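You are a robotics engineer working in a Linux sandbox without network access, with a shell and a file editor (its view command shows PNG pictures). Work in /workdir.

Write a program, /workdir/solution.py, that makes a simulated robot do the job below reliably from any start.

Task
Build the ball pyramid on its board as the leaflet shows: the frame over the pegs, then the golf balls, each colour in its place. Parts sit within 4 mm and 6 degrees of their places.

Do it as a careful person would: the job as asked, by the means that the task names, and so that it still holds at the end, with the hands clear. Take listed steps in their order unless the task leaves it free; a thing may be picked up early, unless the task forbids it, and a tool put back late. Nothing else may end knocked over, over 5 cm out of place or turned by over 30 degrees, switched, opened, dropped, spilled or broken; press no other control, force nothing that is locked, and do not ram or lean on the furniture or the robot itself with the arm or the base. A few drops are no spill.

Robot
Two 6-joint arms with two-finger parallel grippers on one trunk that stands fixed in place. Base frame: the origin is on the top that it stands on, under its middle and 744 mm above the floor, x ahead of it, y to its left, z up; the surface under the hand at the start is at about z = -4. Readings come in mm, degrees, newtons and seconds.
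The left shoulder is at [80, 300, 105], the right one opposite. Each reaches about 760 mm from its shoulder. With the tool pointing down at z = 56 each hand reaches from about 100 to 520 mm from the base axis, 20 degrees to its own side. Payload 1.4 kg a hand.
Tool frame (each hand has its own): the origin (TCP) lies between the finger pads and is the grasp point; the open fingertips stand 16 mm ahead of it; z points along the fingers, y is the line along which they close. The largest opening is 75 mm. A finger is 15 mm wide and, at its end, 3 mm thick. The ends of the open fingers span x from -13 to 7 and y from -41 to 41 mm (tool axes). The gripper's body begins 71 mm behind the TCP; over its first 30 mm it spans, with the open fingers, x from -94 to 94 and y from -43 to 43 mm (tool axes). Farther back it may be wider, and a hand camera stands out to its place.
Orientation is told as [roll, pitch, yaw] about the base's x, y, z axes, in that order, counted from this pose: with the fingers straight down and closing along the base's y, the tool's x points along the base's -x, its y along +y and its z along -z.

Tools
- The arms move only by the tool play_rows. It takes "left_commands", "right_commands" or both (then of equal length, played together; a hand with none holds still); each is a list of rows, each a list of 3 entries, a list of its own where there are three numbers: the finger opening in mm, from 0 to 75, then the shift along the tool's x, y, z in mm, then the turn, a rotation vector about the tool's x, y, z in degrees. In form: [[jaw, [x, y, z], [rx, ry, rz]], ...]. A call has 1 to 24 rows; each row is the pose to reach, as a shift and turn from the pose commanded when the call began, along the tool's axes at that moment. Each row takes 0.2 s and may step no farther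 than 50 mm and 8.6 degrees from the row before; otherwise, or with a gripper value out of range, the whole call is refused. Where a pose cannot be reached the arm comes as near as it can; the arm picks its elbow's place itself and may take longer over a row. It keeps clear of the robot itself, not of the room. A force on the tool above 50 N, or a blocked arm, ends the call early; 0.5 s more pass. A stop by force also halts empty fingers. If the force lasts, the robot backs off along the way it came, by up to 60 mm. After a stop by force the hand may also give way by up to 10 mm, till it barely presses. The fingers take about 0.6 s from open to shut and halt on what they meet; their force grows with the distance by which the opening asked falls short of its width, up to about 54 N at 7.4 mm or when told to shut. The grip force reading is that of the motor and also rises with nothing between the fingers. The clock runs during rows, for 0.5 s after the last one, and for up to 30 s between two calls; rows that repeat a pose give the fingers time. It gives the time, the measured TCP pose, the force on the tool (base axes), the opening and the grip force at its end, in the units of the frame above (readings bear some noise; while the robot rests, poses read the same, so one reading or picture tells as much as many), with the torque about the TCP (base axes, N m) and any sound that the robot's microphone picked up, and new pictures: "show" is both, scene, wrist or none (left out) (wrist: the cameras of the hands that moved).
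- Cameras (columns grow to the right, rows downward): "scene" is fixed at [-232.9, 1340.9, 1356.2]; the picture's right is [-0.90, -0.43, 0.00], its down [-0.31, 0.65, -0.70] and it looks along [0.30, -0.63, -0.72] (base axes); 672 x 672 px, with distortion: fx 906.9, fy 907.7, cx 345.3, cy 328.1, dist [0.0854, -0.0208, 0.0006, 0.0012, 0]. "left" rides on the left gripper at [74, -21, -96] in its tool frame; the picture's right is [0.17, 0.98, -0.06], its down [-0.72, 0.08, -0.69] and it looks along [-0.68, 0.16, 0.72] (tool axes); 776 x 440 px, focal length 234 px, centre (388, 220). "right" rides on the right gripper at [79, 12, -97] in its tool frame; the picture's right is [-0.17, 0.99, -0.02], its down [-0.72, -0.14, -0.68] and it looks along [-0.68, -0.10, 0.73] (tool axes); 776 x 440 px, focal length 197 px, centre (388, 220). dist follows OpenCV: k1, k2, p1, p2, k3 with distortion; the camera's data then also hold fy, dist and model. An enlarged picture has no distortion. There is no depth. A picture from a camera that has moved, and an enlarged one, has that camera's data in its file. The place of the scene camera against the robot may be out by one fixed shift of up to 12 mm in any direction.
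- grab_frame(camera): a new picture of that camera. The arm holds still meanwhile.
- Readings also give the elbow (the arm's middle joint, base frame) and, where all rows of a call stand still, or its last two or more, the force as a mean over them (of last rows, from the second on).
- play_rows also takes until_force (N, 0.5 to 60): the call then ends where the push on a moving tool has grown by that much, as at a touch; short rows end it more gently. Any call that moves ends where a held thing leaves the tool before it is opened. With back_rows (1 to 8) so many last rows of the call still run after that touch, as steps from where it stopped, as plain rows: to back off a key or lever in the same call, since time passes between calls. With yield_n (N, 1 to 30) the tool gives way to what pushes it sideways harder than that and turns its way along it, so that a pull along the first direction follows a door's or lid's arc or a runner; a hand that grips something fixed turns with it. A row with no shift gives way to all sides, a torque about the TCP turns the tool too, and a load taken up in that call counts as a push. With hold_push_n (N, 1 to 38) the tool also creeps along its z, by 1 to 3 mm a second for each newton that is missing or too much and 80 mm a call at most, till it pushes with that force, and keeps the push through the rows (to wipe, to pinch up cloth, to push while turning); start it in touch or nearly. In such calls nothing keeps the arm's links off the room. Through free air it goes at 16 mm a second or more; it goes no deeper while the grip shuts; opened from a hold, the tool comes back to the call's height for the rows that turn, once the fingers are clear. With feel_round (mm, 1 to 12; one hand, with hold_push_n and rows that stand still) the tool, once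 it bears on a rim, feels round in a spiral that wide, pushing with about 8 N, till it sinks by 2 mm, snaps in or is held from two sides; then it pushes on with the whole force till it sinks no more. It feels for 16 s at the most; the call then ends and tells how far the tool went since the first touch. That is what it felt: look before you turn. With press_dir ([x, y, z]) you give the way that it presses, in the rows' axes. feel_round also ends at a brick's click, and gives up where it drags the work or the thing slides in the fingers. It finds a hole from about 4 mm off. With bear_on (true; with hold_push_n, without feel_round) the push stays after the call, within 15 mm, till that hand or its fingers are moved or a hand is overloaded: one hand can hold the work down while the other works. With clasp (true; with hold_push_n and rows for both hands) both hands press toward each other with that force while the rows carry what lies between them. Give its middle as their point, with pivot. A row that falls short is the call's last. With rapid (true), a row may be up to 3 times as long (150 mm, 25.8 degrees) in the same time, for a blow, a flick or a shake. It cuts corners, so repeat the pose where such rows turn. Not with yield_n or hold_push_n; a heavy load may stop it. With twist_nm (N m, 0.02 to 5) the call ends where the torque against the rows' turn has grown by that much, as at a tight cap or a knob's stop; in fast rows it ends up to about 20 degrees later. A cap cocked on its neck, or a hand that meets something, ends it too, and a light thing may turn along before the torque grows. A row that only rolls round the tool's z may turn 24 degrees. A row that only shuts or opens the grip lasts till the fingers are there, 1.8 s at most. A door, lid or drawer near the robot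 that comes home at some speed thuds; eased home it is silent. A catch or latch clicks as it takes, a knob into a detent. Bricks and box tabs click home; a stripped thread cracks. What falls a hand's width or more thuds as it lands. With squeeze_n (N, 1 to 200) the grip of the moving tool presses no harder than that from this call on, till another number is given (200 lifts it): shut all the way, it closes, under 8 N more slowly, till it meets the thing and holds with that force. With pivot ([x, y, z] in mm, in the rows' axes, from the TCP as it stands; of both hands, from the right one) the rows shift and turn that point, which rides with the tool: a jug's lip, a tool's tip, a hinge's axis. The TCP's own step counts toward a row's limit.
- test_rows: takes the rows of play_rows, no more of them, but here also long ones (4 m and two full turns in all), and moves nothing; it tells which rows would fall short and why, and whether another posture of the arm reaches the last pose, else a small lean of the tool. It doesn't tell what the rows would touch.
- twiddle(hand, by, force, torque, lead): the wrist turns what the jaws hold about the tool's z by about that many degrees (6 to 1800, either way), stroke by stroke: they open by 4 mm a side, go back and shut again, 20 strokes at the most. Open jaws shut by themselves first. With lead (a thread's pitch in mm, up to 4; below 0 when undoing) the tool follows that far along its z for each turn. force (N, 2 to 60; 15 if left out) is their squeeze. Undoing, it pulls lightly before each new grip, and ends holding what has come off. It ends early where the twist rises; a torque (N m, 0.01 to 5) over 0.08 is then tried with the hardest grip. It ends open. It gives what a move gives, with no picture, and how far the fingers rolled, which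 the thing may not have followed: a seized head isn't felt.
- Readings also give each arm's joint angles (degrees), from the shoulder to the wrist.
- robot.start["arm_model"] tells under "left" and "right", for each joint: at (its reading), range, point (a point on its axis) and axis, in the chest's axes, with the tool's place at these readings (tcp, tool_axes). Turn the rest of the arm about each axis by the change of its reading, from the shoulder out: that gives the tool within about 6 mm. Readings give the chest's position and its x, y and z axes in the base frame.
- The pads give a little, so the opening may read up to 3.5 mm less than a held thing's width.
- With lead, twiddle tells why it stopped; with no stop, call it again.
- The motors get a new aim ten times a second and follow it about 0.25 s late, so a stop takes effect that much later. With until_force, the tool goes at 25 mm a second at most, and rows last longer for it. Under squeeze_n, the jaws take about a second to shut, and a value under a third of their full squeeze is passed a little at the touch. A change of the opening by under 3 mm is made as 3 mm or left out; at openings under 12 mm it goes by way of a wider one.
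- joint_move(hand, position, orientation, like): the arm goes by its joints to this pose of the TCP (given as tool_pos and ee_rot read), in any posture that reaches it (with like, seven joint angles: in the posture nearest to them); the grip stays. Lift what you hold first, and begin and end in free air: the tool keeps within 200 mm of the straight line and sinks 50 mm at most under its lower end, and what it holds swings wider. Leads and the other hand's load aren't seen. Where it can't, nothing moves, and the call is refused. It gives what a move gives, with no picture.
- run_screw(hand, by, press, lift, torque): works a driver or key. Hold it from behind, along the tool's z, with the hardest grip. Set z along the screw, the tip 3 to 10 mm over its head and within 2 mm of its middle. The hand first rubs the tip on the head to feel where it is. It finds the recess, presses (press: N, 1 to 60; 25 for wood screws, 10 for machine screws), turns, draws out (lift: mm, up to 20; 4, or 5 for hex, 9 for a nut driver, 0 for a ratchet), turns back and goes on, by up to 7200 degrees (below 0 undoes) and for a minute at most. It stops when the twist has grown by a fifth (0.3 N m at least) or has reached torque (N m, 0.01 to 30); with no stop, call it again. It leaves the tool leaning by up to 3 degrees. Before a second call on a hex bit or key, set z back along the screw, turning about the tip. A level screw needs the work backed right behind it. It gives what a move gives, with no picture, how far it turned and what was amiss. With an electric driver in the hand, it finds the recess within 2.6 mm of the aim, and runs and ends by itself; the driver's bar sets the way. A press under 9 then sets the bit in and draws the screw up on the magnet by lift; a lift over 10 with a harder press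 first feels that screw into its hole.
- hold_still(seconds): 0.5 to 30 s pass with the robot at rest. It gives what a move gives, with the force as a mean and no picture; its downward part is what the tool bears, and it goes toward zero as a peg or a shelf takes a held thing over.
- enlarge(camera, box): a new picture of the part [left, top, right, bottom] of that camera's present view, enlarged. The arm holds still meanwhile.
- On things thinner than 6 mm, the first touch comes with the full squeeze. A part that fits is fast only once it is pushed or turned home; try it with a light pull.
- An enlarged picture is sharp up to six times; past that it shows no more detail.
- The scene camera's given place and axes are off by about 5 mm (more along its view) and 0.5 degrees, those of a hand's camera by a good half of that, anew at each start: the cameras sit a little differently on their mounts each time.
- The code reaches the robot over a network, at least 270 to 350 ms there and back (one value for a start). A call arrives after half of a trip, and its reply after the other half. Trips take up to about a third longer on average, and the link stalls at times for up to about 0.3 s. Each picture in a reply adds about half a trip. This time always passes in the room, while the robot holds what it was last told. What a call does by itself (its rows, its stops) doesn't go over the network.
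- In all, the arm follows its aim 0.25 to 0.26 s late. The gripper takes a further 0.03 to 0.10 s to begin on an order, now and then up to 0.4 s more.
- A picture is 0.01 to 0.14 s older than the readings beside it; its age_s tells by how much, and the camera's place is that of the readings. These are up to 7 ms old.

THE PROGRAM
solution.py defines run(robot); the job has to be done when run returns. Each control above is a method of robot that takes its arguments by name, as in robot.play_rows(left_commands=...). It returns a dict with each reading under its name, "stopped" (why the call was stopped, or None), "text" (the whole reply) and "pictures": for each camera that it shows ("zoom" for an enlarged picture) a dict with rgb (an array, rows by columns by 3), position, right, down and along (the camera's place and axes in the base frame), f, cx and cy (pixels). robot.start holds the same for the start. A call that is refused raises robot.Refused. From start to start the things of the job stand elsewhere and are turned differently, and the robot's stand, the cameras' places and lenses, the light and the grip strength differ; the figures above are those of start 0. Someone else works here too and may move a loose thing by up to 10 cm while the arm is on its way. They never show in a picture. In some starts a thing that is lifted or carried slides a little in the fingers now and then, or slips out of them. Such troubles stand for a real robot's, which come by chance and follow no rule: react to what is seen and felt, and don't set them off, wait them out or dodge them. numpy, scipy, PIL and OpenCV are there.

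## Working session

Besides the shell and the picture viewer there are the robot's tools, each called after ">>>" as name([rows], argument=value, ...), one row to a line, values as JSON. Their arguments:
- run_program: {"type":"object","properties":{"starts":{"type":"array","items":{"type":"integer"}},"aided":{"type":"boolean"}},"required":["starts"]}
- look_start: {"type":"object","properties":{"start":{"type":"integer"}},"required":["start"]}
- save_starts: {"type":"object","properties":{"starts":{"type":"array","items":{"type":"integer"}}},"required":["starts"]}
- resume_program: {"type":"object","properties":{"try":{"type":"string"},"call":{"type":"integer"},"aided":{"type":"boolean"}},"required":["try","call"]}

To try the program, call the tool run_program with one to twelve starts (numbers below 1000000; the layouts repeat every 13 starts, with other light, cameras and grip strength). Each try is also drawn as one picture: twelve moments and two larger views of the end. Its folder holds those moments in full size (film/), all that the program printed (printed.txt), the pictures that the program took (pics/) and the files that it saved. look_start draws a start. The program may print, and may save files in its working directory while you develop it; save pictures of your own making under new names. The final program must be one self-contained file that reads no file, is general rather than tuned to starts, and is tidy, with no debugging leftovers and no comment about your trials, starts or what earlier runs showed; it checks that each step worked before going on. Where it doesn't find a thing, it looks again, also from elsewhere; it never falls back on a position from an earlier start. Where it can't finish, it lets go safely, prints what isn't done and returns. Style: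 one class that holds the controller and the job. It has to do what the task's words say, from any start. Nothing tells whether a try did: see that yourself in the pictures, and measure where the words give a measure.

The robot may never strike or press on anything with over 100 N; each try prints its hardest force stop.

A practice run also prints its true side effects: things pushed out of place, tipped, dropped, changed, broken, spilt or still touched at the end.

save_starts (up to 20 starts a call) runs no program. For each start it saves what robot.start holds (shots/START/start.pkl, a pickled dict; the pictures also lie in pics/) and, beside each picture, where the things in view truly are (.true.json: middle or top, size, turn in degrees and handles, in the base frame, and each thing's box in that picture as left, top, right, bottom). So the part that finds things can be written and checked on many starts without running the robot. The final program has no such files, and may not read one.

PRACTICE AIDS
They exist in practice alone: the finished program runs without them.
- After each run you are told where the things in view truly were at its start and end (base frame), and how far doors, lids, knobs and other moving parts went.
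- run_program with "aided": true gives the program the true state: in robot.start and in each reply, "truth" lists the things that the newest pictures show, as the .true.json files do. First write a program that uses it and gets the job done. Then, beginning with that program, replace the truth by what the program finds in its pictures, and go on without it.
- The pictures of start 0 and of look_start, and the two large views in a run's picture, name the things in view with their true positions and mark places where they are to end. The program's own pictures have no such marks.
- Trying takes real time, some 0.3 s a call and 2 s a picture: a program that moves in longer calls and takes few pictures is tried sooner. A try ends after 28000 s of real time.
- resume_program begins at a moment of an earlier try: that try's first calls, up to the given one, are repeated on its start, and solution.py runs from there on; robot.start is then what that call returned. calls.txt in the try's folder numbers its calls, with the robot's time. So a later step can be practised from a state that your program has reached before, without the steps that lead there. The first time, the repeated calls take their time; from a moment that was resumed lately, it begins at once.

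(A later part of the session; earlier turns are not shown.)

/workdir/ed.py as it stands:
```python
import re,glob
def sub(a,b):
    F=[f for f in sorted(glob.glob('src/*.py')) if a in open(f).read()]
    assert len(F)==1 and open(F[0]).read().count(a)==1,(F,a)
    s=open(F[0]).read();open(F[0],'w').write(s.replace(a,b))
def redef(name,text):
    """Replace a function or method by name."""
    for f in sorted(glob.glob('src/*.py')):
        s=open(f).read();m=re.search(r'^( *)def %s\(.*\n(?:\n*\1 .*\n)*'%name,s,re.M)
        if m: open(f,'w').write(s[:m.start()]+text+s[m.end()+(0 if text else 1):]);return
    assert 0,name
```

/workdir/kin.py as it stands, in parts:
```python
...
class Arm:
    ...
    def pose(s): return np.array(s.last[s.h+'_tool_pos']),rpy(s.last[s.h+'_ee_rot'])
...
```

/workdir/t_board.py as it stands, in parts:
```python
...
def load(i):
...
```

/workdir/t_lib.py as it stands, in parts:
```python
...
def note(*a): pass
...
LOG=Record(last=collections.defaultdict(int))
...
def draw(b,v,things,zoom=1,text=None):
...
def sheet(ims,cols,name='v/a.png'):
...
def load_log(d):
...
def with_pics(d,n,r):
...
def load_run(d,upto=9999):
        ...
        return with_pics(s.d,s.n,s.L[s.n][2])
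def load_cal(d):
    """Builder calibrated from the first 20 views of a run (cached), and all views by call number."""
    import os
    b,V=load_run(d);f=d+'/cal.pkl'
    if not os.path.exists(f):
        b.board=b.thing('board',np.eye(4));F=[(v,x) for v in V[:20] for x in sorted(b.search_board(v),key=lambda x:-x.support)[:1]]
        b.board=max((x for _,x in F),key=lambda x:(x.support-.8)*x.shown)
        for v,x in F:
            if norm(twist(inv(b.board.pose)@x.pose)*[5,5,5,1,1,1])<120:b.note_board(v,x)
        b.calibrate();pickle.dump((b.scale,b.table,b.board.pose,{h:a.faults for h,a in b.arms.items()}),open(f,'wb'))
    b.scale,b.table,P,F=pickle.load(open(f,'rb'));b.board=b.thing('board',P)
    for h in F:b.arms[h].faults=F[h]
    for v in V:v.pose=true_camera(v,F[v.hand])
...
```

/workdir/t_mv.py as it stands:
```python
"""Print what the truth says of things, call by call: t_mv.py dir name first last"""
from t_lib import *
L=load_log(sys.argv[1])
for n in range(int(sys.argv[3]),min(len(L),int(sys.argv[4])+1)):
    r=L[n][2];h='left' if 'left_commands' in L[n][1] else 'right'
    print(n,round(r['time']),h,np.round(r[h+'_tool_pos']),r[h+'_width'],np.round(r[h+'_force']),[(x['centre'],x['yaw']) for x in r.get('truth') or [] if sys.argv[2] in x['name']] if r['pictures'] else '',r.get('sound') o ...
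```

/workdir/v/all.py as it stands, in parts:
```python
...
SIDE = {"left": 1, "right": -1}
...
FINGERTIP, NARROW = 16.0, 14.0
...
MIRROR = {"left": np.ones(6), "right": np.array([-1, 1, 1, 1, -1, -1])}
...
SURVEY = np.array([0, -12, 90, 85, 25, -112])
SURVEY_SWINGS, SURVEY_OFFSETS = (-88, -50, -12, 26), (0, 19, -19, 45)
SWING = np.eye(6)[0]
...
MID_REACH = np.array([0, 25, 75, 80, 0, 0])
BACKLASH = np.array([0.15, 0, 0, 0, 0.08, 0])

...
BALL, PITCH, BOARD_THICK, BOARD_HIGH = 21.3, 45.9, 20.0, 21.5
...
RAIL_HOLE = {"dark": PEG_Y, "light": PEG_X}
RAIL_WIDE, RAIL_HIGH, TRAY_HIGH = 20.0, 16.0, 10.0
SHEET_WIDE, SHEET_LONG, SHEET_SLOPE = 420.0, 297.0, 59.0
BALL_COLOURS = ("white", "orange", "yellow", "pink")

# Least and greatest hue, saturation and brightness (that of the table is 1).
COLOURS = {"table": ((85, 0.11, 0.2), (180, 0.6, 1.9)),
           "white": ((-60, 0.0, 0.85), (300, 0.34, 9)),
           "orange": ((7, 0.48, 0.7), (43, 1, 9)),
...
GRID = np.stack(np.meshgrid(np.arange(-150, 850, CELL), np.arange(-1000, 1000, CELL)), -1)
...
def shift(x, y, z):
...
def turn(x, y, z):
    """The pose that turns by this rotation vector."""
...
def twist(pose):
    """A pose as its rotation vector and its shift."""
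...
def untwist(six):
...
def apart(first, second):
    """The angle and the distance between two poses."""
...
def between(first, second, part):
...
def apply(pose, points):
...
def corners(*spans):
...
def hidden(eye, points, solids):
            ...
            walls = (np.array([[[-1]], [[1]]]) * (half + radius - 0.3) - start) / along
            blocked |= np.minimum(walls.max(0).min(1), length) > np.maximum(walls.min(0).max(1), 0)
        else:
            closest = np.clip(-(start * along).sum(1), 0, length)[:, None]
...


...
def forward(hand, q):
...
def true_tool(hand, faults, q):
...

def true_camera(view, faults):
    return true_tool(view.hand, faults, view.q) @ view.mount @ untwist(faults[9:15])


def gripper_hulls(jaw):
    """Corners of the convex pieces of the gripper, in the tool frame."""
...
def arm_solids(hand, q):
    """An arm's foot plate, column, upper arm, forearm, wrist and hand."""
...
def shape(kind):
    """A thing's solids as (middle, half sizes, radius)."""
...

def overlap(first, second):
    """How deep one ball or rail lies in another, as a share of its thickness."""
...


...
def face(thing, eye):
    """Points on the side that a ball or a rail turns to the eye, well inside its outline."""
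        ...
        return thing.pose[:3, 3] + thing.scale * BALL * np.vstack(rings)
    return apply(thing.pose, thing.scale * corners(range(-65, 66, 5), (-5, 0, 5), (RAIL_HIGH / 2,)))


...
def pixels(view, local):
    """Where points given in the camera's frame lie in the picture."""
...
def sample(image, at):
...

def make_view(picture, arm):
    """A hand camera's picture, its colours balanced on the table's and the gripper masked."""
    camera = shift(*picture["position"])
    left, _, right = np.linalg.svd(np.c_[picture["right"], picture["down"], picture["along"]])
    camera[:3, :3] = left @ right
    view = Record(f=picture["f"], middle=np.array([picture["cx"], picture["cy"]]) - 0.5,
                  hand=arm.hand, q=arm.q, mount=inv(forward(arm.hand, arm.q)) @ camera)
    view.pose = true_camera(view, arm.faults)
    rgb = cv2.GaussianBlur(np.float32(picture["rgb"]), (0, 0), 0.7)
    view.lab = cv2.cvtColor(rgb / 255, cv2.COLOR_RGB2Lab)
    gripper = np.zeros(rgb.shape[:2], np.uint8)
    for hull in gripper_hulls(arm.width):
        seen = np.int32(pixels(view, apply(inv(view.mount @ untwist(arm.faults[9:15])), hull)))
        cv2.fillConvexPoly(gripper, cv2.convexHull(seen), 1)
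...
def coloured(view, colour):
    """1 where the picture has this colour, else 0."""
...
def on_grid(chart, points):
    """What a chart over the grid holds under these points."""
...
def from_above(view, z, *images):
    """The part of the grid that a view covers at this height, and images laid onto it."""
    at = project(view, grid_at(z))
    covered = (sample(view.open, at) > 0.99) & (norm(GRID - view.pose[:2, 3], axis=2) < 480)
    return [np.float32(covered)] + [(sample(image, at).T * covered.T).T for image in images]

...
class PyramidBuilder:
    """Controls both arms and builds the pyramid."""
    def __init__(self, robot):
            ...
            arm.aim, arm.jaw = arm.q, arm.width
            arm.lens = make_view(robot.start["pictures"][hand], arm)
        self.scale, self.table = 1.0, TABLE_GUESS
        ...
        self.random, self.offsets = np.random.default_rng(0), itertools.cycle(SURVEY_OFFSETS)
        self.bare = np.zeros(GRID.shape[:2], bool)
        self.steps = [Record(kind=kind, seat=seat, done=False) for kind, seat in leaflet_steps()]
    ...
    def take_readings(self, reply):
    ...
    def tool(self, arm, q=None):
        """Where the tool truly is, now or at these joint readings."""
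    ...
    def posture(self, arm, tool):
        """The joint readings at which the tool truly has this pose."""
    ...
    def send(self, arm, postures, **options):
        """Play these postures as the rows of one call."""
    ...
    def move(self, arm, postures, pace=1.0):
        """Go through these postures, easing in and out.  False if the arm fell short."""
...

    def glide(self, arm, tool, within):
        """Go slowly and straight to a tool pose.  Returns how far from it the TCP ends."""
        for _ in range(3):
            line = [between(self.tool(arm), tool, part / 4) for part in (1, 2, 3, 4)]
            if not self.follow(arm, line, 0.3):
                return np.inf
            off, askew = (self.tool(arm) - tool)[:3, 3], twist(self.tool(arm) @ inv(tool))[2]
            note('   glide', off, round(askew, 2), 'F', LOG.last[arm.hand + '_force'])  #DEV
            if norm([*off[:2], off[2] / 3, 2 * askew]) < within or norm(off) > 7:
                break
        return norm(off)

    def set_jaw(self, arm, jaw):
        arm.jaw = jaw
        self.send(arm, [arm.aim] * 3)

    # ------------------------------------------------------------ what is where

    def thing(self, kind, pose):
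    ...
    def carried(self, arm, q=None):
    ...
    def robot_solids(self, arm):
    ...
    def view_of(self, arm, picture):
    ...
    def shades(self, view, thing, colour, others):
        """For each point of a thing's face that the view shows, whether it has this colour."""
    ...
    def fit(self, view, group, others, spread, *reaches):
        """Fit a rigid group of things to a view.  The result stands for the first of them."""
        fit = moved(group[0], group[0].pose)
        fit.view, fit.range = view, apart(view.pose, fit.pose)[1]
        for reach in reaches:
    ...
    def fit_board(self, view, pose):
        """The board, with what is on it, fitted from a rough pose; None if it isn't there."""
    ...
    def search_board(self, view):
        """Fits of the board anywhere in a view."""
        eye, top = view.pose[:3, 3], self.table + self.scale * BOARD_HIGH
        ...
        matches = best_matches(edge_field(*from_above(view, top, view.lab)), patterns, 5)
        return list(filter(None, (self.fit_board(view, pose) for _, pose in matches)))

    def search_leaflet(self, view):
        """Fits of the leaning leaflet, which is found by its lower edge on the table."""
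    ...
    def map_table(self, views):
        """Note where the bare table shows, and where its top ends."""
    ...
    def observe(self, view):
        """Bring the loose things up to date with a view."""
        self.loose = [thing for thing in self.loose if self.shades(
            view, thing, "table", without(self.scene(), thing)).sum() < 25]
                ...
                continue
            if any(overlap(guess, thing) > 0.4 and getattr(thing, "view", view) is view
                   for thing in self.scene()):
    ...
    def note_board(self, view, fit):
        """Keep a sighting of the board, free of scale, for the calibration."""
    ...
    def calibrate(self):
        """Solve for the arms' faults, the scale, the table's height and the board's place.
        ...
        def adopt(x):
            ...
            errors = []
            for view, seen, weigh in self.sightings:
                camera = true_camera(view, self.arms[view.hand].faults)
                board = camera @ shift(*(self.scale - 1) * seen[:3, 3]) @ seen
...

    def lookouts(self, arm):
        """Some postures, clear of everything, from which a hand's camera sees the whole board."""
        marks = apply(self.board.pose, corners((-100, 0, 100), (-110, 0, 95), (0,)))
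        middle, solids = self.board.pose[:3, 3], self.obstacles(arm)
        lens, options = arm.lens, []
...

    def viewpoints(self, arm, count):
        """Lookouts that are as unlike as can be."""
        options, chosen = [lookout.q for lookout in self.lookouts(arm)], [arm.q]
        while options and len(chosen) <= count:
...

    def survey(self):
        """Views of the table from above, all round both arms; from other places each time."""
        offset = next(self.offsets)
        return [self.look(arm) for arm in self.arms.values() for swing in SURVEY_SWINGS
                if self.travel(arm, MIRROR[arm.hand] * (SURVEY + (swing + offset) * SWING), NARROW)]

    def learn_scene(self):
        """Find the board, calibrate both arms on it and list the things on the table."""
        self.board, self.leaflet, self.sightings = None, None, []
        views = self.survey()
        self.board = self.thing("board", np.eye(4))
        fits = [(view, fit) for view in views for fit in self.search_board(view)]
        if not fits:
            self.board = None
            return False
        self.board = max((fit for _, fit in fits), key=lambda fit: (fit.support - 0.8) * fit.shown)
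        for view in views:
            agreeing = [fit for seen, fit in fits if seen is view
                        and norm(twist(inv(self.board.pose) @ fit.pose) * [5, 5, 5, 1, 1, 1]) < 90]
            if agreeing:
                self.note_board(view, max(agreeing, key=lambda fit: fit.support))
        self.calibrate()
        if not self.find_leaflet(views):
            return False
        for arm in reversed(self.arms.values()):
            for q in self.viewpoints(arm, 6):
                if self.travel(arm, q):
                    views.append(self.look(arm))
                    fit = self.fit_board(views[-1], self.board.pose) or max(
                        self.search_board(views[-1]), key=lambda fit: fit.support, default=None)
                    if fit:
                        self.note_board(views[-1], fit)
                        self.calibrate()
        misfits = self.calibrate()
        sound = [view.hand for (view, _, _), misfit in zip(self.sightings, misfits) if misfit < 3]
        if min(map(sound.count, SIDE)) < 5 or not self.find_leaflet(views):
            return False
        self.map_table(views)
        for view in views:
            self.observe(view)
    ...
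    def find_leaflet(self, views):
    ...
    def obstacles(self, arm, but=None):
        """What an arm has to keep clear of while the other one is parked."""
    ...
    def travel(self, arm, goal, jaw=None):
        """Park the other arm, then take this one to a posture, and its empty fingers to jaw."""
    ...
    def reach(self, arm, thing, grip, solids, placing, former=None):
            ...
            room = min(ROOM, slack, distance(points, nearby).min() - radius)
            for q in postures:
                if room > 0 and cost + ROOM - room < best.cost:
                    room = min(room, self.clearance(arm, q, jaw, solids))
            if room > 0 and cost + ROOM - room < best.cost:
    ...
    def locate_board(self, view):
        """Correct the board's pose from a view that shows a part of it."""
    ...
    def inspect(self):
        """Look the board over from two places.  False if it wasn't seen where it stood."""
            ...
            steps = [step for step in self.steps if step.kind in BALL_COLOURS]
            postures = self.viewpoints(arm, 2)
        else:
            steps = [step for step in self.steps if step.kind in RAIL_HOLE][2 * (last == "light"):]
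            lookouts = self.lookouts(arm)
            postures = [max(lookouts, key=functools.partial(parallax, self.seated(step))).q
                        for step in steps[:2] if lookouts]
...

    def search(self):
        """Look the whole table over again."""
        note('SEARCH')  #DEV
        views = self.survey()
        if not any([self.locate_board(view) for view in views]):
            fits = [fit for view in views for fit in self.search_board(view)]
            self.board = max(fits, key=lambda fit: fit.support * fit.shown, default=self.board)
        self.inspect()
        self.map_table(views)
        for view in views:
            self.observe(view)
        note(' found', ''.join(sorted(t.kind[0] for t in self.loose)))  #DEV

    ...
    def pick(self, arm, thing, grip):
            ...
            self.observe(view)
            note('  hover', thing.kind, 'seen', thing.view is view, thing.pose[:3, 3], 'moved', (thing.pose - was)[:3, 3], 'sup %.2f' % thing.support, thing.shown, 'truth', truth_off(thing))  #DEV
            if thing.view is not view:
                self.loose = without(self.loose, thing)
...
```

```bash
cd /workdir && cat > t_x.py <<'E'
from t_lib import *
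D=pickle.load(open('v/fric.pkl','rb'))
for x in D:
    if x['len']>60: continue
    l0=x['a0']-x['q0'];p=.22*np.tanh((x['a1']-x['q0'])/.5)+.27*l0;E=(forward(x['h'],x['q1'])-forward(x['h'],x['a1']-p))[:3,3]
    if norm(E)>4.5: print(x['d'],x['n'],x['h'],round(x['len']),E,x['q1'].round(),'move',(x['a1']-x['a0']).round(1),'lag',(x['a1']-x['q1']).round(1))
E
python3 t_x.py 2>&1 | sed 's/  */ /g'; python3 t_mv.py runs/013_start46 zzz 210 216
```

```text
39 186 right 3 [ 0.42 -3.53 -8.22] [63. 45. 57. 54. 4. -4.] move [ 0.1 -1. 2.3 -1.5 -0.2 -0.2] lag [ 0.5 -0.4 -0.9 0. -0.3 -0.3]
40 115 right 51 [ 3.6 1.62 10.75] [ 43. 25. 84. 68. -3. -40.] move [ 0.3 -1.2 13.1 -13.4 -1.5 -1.3] lag [ 0. 1. 1.2 -0.6 0.2 -0.5]
40 120 right 49 [5.31 0.67 8.6 ] [ 56. -8. 128. 57. -0. 32.] move [ 0.6 2.2 9.4 -11.1 0.4 0.8] lag [ 0.6 1.5 1.1 -0.5 1.3 0.8]
40 126 right 28 [ 9.63 -1.24 7.5 ] [ 9. -25. 147. 55. -4. -41.] move [-0.1 2.4 5.4 -7.4 -0.1 -0.2] lag [ 0.2 1.3 1.8 -0.4 0.6 -0.4]
40 427 right 24 [-0.06 4.92 6.74] [30. 36. 79. 63. 2. 58.] move [ 0.1 0.6 4.3 -5.5 -0. -0.3] lag [-0.4 1. 0.4 -0.3 -1. -0.2]
40 433 right 31 [1.43 4.71 8.49] [ 89. -9. 135. 51. -4. -62.] move [-0.4 3.3 4.7 -7.7 0.1 0.6] lag [-0.9 1.7 1.4 -1.3 0.9 0.9]
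41 103 left 23 [ 1.85 -4. 7.4 ] [-27. -12. 133. 60. -3. 111.] move [ 0.1 1.6 4.3 -6.1 -0.1 0.2] lag [ 0.3 0.8 1.4 -1.2 0.7 -0.1]
41 150 left 26 [0.66 1.62 8.59] [-34. -9. 131. 60. -2. -61.] move [-0.5 2.1 4.5 -6.4 0.1 0.3] lag [ 0.1 1.1 1.6 -2.4 -0.8 -0.4]
41 180 left 7 [ 2.84 -0.53 5.89] [ -4. -16. 141. 57. -41. -91.] move [ 0. -0.3 1.6 -1.1 -0.1 0.1] lag [-0.2 0.9 1.3 -1.5 0.2 0.1]
41 257 right 2 [ 0.68 -1.3 -4.29] [64. 52. 46. 44. 2. 4.] move [ 0.1 -0.7 1.4 -0.8 0.2 0.3] lag [ 0. -0.4 -0.2 -0.3 0.1 0.3]
41 258 right 5 [-0.83 -1.17 -4.89] [65. 52. 47. 44. 2. 4.] move [ 0.1 -0.5 0.2 0.2 0.2 0.2] lag [ 0. -0.5 -0.6 0. 0.4 0.4]
43 124 right 8 [ 3.77 -0.15 6.27] [ 5. -23. 141. 63. 2. -96.] move [-0. -0.3 1.8 -1.1 -0.1 0.1] lag [-0.1 0.5 1.5 -1.2 0.1 -0.1]
44 287 right 22 [-2.12 -1.15 14.53] [79. 50. 54. 31. 3. 0.] move [-0. 0.2 4.6 -4.9 0.1 0.2] lag [-0.4 1.1 1.1 -2. -0.2 0.3]
46 165 left 9 [ 2.77 -0.61 7.25] [-42. -32. 145. 61. 1. -48.] move [-1.5 -0.5 1.6 -1.2 -0.4 1.2] lag [ 0.3 0.6 1.6 -1.5 -1. -0.5]
46 214 right 3 [-0.88 -0.32 -4.53] [26. 50. 58. 43. 3. -1.] move [-0.2 -0.5 0.8 -0.4 -0.3 0. ] lag [-0.2 -0.3 -0.1 0.1 0.1 0.1]
46 341 left 3 [-2.22 -1.17 -4.17] [29. 46. 67. 27. 1. -2.] move [-0.2 -0.2 0.9 -0.8 0.1 -0.2] lag [-0. 0.1 -0.4 -0.3 -0. -0.1]
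47 124 right 8 [3.89 0.51 6.46] [ 18. -25. 143. 60. 2. 65.] move [ 0.6 -0.4 1.7 -1. 0.1 -0.6] lag [-0.1 0.5 1.5 -1.2 0.6 -0.1]
51 127 left 8 [3.15 0.43 6.87] [-17. -31. 146. 63. 2. -66.] move [-1.3 -0.6 1.7 -1.1 -0.2 1. ] lag [ 0.5 0.4 1.6 -1.4 -0.9 -0.9]
51 129 left 3 [-3.28 1.71 -4.53] [-16. -30. 147. 62. 1. -68.] move [ 0.6 0.9 -0.4 -0.5 0. -0.6] lag [-0.2 0.1 -0.3 -0.3 -0.3 0.3]
51 233 left 3 [-2.26 -0.95 -3.92] [29. 46. 69. 29. 2. -1.] move [ 0. -0.2 0.3 0.3 -0.2 0.1] lag [ 0.1 0.2 -0.6 0.3 -0.2 0.1]
210 618 right [536. -55. 106.] 60.5 [-2. -1. -1.] [] 
211 621 right [552. -48.  60.] 60.5 [-2. -1.  0.]  
212 622 right [552. -48.  60.] 60.5 [0. 0. 2.] [] 
213 624 right [552. -48.  31.] 60.5 [1. 0. 1.]  
214 626 right [551. -50.  25.] 60.5 [ 1.  1. -0.]  
215 628 right [536. -56.  92.] 60.5 [-2.  0. -2.]  
216 636 right [544. -53. 111.] 60.5 [ 1. -0.  1.]  
```

```bash
cd /workdir
cat > t_x.py <<'E'
from t_lib import *
ims=[]
for d,n,k,p in (('runs/013_start39',175,'white',(175.46,-296.36,17.1)),('runs/013_start51',265,'orange',(23,708.8,12.6)),('runs/013_start51',283,'orange',(24.2,706.5,13.6)),('runs/013_start39',286,'white',None)):
    b,V=load_run(d,60);L=load_log(d)
    b.board=b.thing('board',np.eye(4));F=[(v,x) for v in V[:20] for x in sorted(b.search_board(v),key=lambda x:-x.support)[:1]] if p else []
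    if p:
        b.board=max((x for _,x in F),key=lambda x:(x.support-.8)*x.shown)
        for v,x in F:
            if norm(twist(inv(b.board.pose)@x.pose)*[5,5,5,1,1,1])<120:b.note_board(v,x)
        b.calibrate();b.find_leaflet(V[:20]);b.map_table(V[:20])
    r=with_pics(d,n,L[n][2]);b.take_readings(r);(h,c),=r['pictures'].items();v=b.view_of(b.arms[h],c);T=[]
    if p:
        g=b.thing(k,shift(*p));f=b.fit(v,[g],[],(.05,.05,3,8,8,3),6,3);T=[g,f];print(n,on_grid(b.top,g.pose[:3,3]),f.shown,f.support,f.overall,f.pose[:3,3],b.shades(v,f,k,[]).mean(),f.doubt[3,3] if f.shown>12 else 0)
    ims.append(draw(b,v,T))
sheet(ims,2)
E
OMP_NUM_THREADS=1 python3 t_x.py
```

```text
175 1 0 0.0 0.0 [ 175.46 -296.36   17.1 ] nan 0
265 0 48 0.9999999999999997 1.0 [ 23.88 706.79  15.92] 1.0 0.03175852185763046
283 0 48 0.9999999999999997 1.0 [ 23.55 707.34  14.61] 0.9678548 0.22704852952503105/workdir/t_x.py:13: RuntimeWarning: Mean of empty slice.
  g=b.thing(k,shift(*p));f=b.fit(v,[g],[],(.05,.05,3,8,8,3),6,3);T=[g,f];print(n,on_grid(b.top,g.pose[:3,3]),f.shown,f.support,f.overall,f.pose[:3,3],b.shades(v,f,k,[]).mean(),f.doubt[3,3] if f.shown>12 else 0)
numpy/_core/_methods.py:144: RuntimeWarning: invalid value encountered in divide
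  ret = ret.dtype.type(ret / rcount)
```

View /workdir/v/a.png

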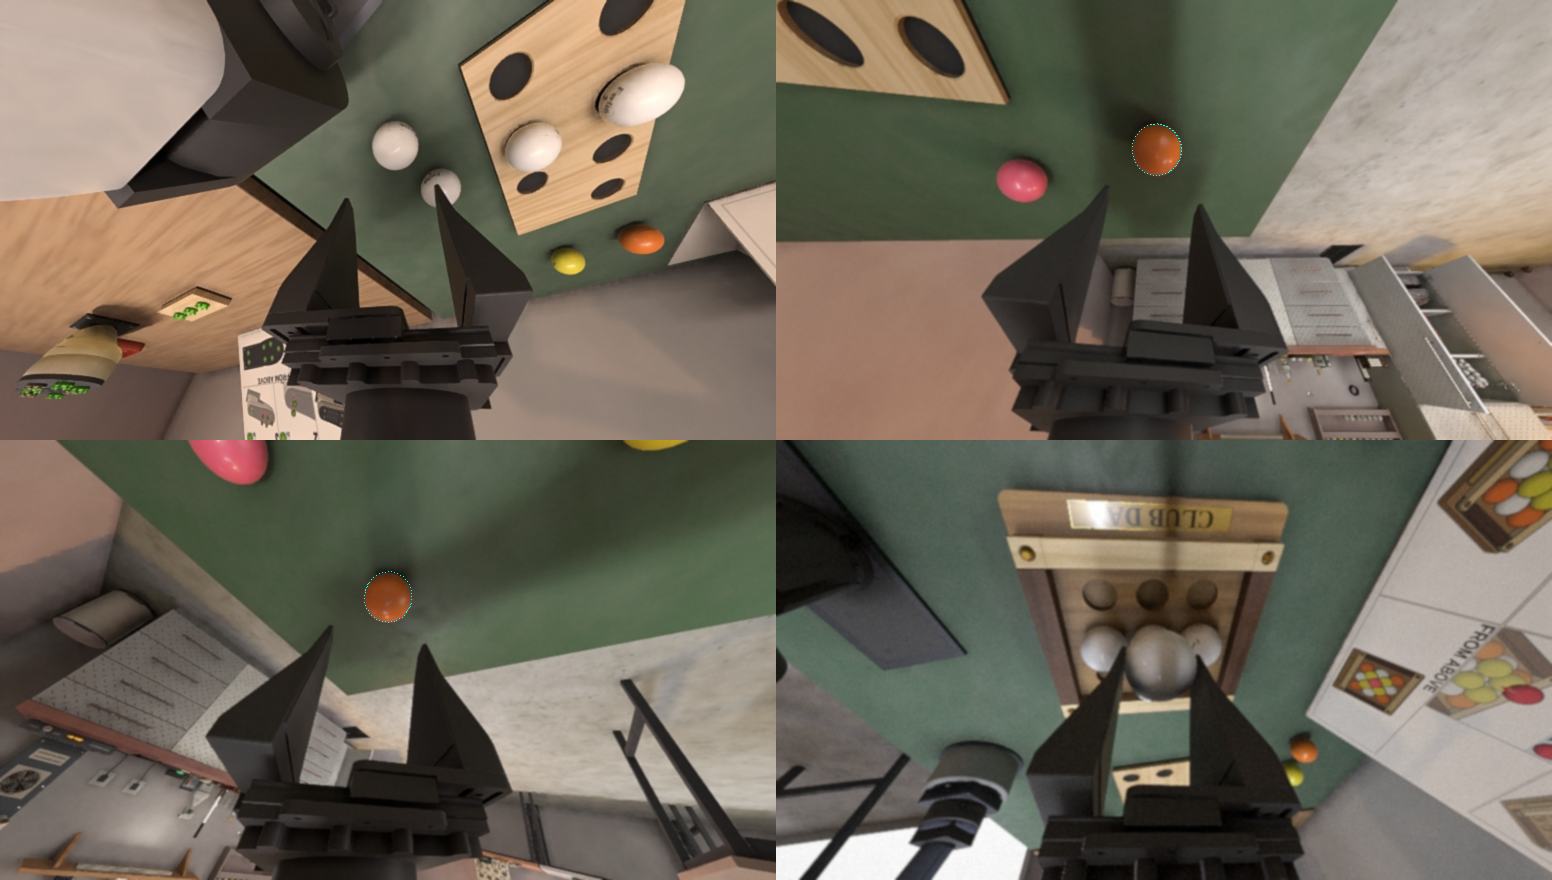

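```bash
cd /workdir && cp -r src v/src_013 && cat > v/e5.py <<'E'
exec(open('ed.py').read())
# --- constants
sub("(-88, -50, -12, 26), (0, 19, -19, 45)","(-88, -50, -12, 26, 64), (0, 19, -19, 10)")
sub("BACKLASH = np.array([0.15, 0, 0, 0, 0.08, 0])","BACKLASH, FRICTION = np.array([0.15, 0, 0, 0, 0.08, 0]), 0.22")
sub('''SHEET_WIDE, SHEET_LONG, SHEET_SLOPE = 420.0, 297.0, 59.0
''','''SHEET_WIDE, SHEET_LONG, SHEET_SLOPE = 420.0, 297.0, 59.0
''')
sub('''BALL_COLOURS = ("white", "orange", "yellow", "pink")
''','''BALL_COLOURS = ("white", "orange", "yellow", "pink")

# For a rail on its side or its back, the roll from which it tips onto the next face.
TIPPING = {90: 33, -90: -33, 180: 117}
''')
sub('''            blocked |= np.minimum(walls.max(0).min(1), length) > np.maximum(walls.min(0).max(1), 0)
''','''            enters, leaves = np.maximum(walls.min(0).max(1), 0), walls.max(0).min(1)
            blocked |= (enters < leaves) & (leaves < length)
''')
sub('''def overlap(first, second):''','''def extent(thing, axis):
    """The size of a ball, or of a rail's cross-section, along an axis of its pose's frame."""
    if thing.kind in BALL_COLOURS:
        return thing.scale * 2 * BALL
    return thing.scale * abs(thing.pose[axis, 1:3]) @ (RAIL_WIDE, RAIL_HIGH)


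def rolled(thing):
    """How far a rail is rolled from upright, to the nearest face; 0 for a ball."""
    quarters = round(np.arctan2(*thing.pose[2, 1:3]) * 2 / np.pi)
    return (0, 90, 180, -90)[quarters] if thing.kind in RAIL_HOLE else 0


def overlap(first, second):''')
sub('''    return apply(thing.pose, thing.scale * corners(range(-65, 66, 5), (-5, 0, 5), (RAIL_HIGH / 2,)))
''','''    top = (RAIL_WIDE if rolled(thing) % 180 else RAIL_HIGH) / 2
    points = thing.scale * corners(range(-65, 66, 5), (-5, 0, 5), (top,))
    return apply(thing.pose @ turn(-rolled(thing), 0, 0), points)
''')
# --- shots and views
sub('''def make_view(picture, arm):
    """A hand camera's picture, its colours balanced on the table's and the gripper masked."""
''','''def make_shot(picture, arm):
    """A hand camera's picture, with the state of the arm that took it."""
''')
sub('''    view = Record(f=picture["f"], middle=np.array([picture["cx"], picture["cy"]]) - 0.5,
                  hand=arm.hand, q=arm.q, mount=inv(forward(arm.hand, arm.q)) @ camera)
    view.pose = true_camera(view, arm.faults)
    rgb = cv2.GaussianBlur(np.float32(picture["rgb"]), (0, 0), 0.7)
''','''    return Record(rgb=picture["rgb"], f=picture["f"], hand=arm.hand, q=arm.q, width=arm.width,
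                  middle=np.array([picture["cx"], picture["cy"]]) - 0.5,
                  mount=inv(forward(arm.hand, arm.q)) @ camera)


def make_view(shot, faults):
    """A shot ready for use: its colours balanced on the table's and the gripper masked."""
    view = Record(**vars(shot), shot=shot, pose=true_camera(shot, faults))
    rgb = cv2.GaussianBlur(np.float32(shot.rgb), (0, 0), 0.7)
''')
sub("gripper_hulls(arm.width):\n        seen = np.int32(pixels(view, apply(inv(view.mount @ untwist(arm.faults[9:15])), hull)))","gripper_hulls(shot.width):\n        seen = np.int32(pixels(view, apply(inv(shot.mount @ untwist(faults[9:15])), hull)))")
sub('''def true_camera(view, faults):
    return true_tool(view.hand, faults, view.q) @ view.mount @ untwist(faults[9:15])''','''def true_camera(shot, faults):
    return true_tool(shot.hand, faults, shot.q) @ shot.mount @ untwist(faults[9:15])''')
sub('''    covered = (sample(view.open, at) > 0.99) & (norm(GRID - view.pose[:2, 3], axis=2) < 480)
''','''    near = norm(GRID - view.pose[:2, 3], axis=2) < min(480, 2 * view.pose[2, 3])
    covered = near & (sample(view.open, at) > 0.99)
''')
sub('''arm.lens = make_view(robot.start["pictures"][hand], arm)''','''arm.lens = make_view(make_shot(robot.start["pictures"][hand], arm), arm.faults)''')
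redef('look','''    def shoot(self, arm):
        shot = make_shot(self.send(arm, [arm.aim], show="wrist").pictures[arm.hand], arm)
        shot.robot = self.robot_solids(arm) + arm_solids(arm.hand, arm.q)[:3]
        shot.load = self.carried(arm)
        return shot

    def look(self, arm):
        return make_view(self.shoot(arm), arm.faults)
''')
redef('view_of','''    def views(self, shots):
        return (make_view(shot, self.arms[shot.hand].faults) for shot in shots)
''')
sub("fit.view, fit.range = view, apart","fit.shot, fit.range = view.shot, apart")
sub('''getattr(thing, "view", view) is view''','''getattr(thing, "shot", view.shot) is view.shot''')
sub("'seen', thing.view is view","'seen', thing.shot is view.shot")
sub("if thing.view is not view:","if thing.shot is not view.shot:")
redef('note_board','''    def note_board(self, fit):
        """Keep a sighting of the board, free of scale, for the calibration."""
        seen = inv(true_camera(fit.shot, self.arms[fit.shot.hand].faults)) @ fit.pose
        seen[:3, 3] /= fit.scale
        doubt = fit.doubt + np.diag([0.13, 0.13, 0.1, 0.45, 0.45, 0.55]) ** 2
        self.sightings.append((fit.shot, seen, inv(np.linalg.cholesky(doubt))))
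''')
sub('''            for view, seen, weigh in self.sightings:
                camera = true_camera(view, self.arms[view.hand].faults)''','''            for shot, seen, weigh in self.sightings:
                camera = true_camera(shot, self.arms[shot.hand].faults)''')
redef('map_table','''    def map_table(self, view):
        """Note where the bare table shows, and where its top ends."""
        self.bare |= from_above(view, self.table, coloured(view, "table"))[1] > 0.5
        patches = cv2.morphologyEx(np.uint8(self.bare), cv2.MORPH_OPEN, np.ones((7, 7)))
        borders = cv2.findContours(patches, cv2.RETR_EXTERNAL, cv2.CHAIN_APPROX_SIMPLE)[0]
        if borders:
            least = max(map(cv2.contourArea, borders)) / 10
            cells = np.vstack([border for border in borders if cv2.contourArea(border) > least])
            self.top = cv2.fillConvexPoly(0 * patches, cv2.convexHull(cells), 1)
''')
sub("self.bare = np.zeros(GRID.shape[:2], bool)","self.bare, self.top = np.zeros((2, *GRID.shape[:2]), bool)")
redef('survey','''    def survey(self):
        """Shots of the table from above, all round both arms; from other places each time."""
        offset = next(self.offsets)
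        return [self.shoot(arm) for arm in self.arms.values() for swing in SURVEY_SWINGS
                if self.travel(arm, MIRROR[arm.hand] * (SURVEY + (swing + offset) * SWING), NARROW)]
''')
redef('learn_scene','''    def learn_scene(self):
        """Find the board, calibrate both arms on it and list the things on the table."""
        self.board, self.leaflet, self.sightings = None, None, []
        shots = self.survey()
        self.board = self.thing("board", np.eye(4))
        fits = list(filter(None, map(self.search_board, self.views(shots))))
        self.board = max(fits, key=lambda fit: (fit.support - 0.8) * fit.shown, default=None)
        if not fits:
            return False
        for fit in fits:
            if norm(apart(self.board.pose, fit.pose) * [5, 1]) < 90:
                self.note_board(fit)
        self.calibrate()
        if not self.find_leaflet(shots):
            return False
        for arm in reversed(self.arms.values()):
            for view in self.tour(arm, self.viewpoints(arm, self.board.pose, 6)):
                shots.append(view.shot)
                fit = self.fit_board(view, self.board.pose) or self.search_board(view)
                if fit:
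                    self.note_board(fit)
                    self.calibrate()
        misfits = self.calibrate()
        sound = [shot.hand for (shot, _, _), misfit in zip(self.sightings, misfits) if misfit < 3]
        if min(map(sound.count, SIDE)) < 5 or not self.find_leaflet(shots):
            return False
        for view in self.views(shots):
            self.map_table(view)
        for view in self.views(shots):
            self.observe(view)
        note('scene', ''.join(sorted(t.kind[0] for t in self.loose)), [rolled(t) for t in self.loose if t.kind in RAIL_HOLE], 'scale %.3f table %.1f' % (self.scale, self.table), misfits.max().round(1))  #DEV
        return True
''')
redef('find_leaflet','''    def find_leaflet(self, shots):
        fits = [fit for view in self.views(shots) for fit in self.search_leaflet(view)]
        self.leaflet = max(fits, key=lambda fit: fit.support * fit.shown, default=None)
        return self.leaflet is not None
''')
sub('''"""Fits of the board anywhere in a view."""''','''"""The best fit of the board anywhere in a view, or None."""''')
sub('''        return list(filter(None, (self.fit_board(view, pose) for _, pose in matches)))
''','''        fits = filter(None, (self.fit_board(view, pose) for _, pose in matches))
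        return max(fits, key=lambda fit: fit.support, default=None)
''')
sub('''    def lookouts(self, arm):
        """Some postures, clear of everything, from which a hand's camera sees the whole board."""
        marks = apply(self.board.pose, corners((-100, 0, 100), (-110, 0, 95), (0,)))
        middle, solids = self.board.pose[:3, 3], self.obstacles(arm)''','''    def lookouts(self, arm, pose):
        """Some clear postures from which a hand's camera sees a place as large as the board."""
        marks = apply(pose, corners((-100, 0, 100), (-110, 0, 95), (0,)))
        middle, solids = pose[:3, 3], self.obstacles(arm)''')
sub('''    def viewpoints(self, arm, count):''','''    def viewpoints(self, arm, pose, count):''')
sub("for lookout in self.lookouts(arm)], [arm.q]","for lookout in self.lookouts(arm, pose)], [arm.q]")
sub('''    def survey(self):''','''    def tour(self, arm, postures):
        """The views from those of these postures that the arm gets to."""
        return (self.look(arm) for q in postures if self.travel(arm, q, NARROW))

    def survey(self):''')
sub("postures = self.viewpoints(arm, 2)","postures = self.viewpoints(arm, self.board.pose, 2)")
sub("lookouts = self.lookouts(arm)\n","lookouts = self.lookouts(arm, self.board.pose)\n")
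sub('''        for q in postures:
            view = self.travel(arm, q, NARROW) and self.look(arm)
            if view and self.locate_board(view):''','''        for view in self.tour(arm, postures):
            if self.locate_board(view):''')
redef('search','''    def search(self):
        """Look the whole table over again."""
        note('SEARCH')  #DEV
        shots = self.survey()
        if not any(map(self.locate_board, self.views(shots))):
            fits = filter(None, map(self.search_board, self.views(shots)))
            self.board = max(fits, key=lambda fit: fit.support * fit.shown, default=self.board)
        self.inspect()
        for view in self.views(shots):
            self.observe(view)
        note(' found', ''.join(sorted(t.kind[0] for t in self.loose)))  #DEV
''')
sub('''        """Bring the loose things up to date with a view."""
''','''        """Bring the table's map and the loose things up to date with a view."""
        self.map_table(view)
''')
# --- friction
redef('follow','')
redef('glide','''    def glide(self, arm, tool, within):
        """Go slowly and straight to a tool pose, making up for the lag that friction leaves.

        Returns how far from it the TCP ends.  It doesn't press on where it is held up.
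        """
        for kept in (0.3, 0.3, 0.8):
            line = [self.posture(arm, between(self.tool(arm), tool, n / 4)) for n in (1, 2, 3, 4)]
            lag = kept * np.clip(arm.aim - arm.q, -1.5, 1.5)
            lag += FRICTION * np.tanh((line[-1] - arm.q) / 0.3)
            if not self.move(arm, line + lag, pace=0.3):
                return np.inf
            off, askew = (self.tool(arm) - tool)[:3, 3], twist(self.tool(arm) @ inv(tool))[2]
            note('   glide', off, round(askew, 2), 'F', LOG.last[arm.hand + '_force'])  #DEV
            if norm([*off[:2], off[2] / 2, 2 * askew]) < within or off[2] > 6:
                break
        return norm(off)
''')
sub("\n\n\n    def glide","\n\n    def glide")
E
python3 v/e5.py && python3 - <<'E'
s=open('t_lib.py').read()
s=s.replace("SC=[","""def _shot_of(self,arm,picture):
    shot=make_shot(picture,arm);shot.robot=self.robot_solids(arm)+arm_solids(arm.hand,arm.q)[:3];shot.load=self.carried(arm);return shot
PyramidBuilder.view_of=lambda self,arm,picture: make_view(_shot_of(self,arm,picture),arm.faults)
SC=[""")
a=s.index("def load_cal(d):")
s=s[:a]+'''class Views:
    """V[n] = the view of call n (and sets the builder's readings); V.calls lists them."""
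    def __init__(s,b,d): s.b=b;s.d=d;s.L=load_log(d);s.calls=[n for n,x in enumerate(s.L) if n and x[2]['pictures']]
    def __getitem__(s,n):
        for k in range(max(0,n-3),n+1): s.b.take_readings(s.L[k][2])
        (h,c),=with_pics(s.d,n,s.L[n][2])['pictures'].items();return s.b.view_of(s.b.arms[h],c)
    def truth(s,n,name): return [x for x in s.L[n][2].get('truth') or [] if name in x['name']]
def load_cal(d):
    """Builder calibrated from the first 20 views of a run (cached), and its Views."""
    import os
    b=PyramidBuilder(Record(start=with_pics(d,0,load_log(d)[0][2])));V=Views(b,d);f=d+'/cal.pkl'
    if not os.path.exists(f):
        b.board=b.thing('board',np.eye(4));F=list(filter(None,(b.search_board(V[n]) for n in V.calls[:21])))
        b.board=max(F,key=lambda x:(x.support-.8)*x.shown)
        for x in F:
            if norm(apart(b.board.pose,x.pose)*[5,1])<120:b.note_board(x)
        b.calibrate();pickle.dump((b.scale,b.table,b.board.pose,{h:a.faults for h,a in b.arms.items()}),open(f,'wb'))
    b.scale,b.table,P,F=pickle.load(open(f,'rb'));b.board=b.thing('board',P)
    for h in F:b.arms[h].faults=F[h]
    return b,V
'''
open('t_lib.py','w').write(s)
s=open('dev.py').read()
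s+='''
_learn = PyramidBuilder.learn_scene
def _learn_and_save(b):
    ok = _learn(b)
    if ok: pickle.dump((b.scale, b.table, b.board.pose, {h: a.faults for h, a in b.arms.items()}), open('cal.pkl', 'wb'))
    return ok
PyramidBuilder.learn_scene = _learn_and_save
'''
open('dev.py','w').write(s)
E
python3 -c "
from t_lib import *
b,V=load_cal('runs/013_start40');print(b.scale,V[114].pose[:3,3])"
```

```text
Traceback (most recent call last):
  File "/workdir/v/e5.py", line 207, in <module>
    sub("\n\n\n    def glide","\n\n    def glide")
    ~~~^^^^^^^^^^^^^^^^^^^^^^^^^^^^^^^^^^^^^^^^^^^
  File "<string>", line 4, in sub
AssertionError: ([], '\n\n\n    def glide')
Traceback (most recent call last):
  File "<string>", line 3, in <module>
    b,V=load_cal('runs/013_start40');print(b.scale,V[114].pose[:3,3])
        ~~~~~~~~^^^^^^^^^^^^^^^^^^^^
  File "/workdir/t_lib.py", line 80, in load_cal
    b,V=load_run(d);f=d+'/cal.pkl'
        ~~~~~~~~^^^
  File "/workdir/t_lib.py", line 54, in load_run
    v=b.view_of(b.arms[h],c);v.n=n;V.append(v)
      ^^^^^^^^^
AttributeError: 'PyramidBuilder' object has no attribute 'view_of'
```

```bash
cd /workdir && ls && wc -l src/*.py && cat build.sh
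```

```text
an.py
build.sh
cal0.py
dev.py
e1.py
e2.py
e3.py
ed.py
fit0.py
kin.py
mon.py
n.sh
pics
runs
shots
solution.py
src
start0
t_board.py
t_cal.py
t_cal2.py
t_col.py
t_det.py
t_fing.py
t_fp.py
t_hue.py
t_leaf.py
t_lib.py
t_mv.py
t_plan.py
t_rail.py
t_true.py
t_txt.py
t_wb.py
t_x.py
tab.py
v
x1.py
x2.py
x3.py
x4.py
  403 src/10_head.py
  199 src/20_pictures.py
   88 src/30_moving.py
  299 src/40_seeing.py
  177 src/50_planning.py
  315 src/60_job.py
 1481 total
#!/bin/sh
# build.sh [extra files appended, e.g. dev.py]
cat src/*.py "$@" > solution.py
```

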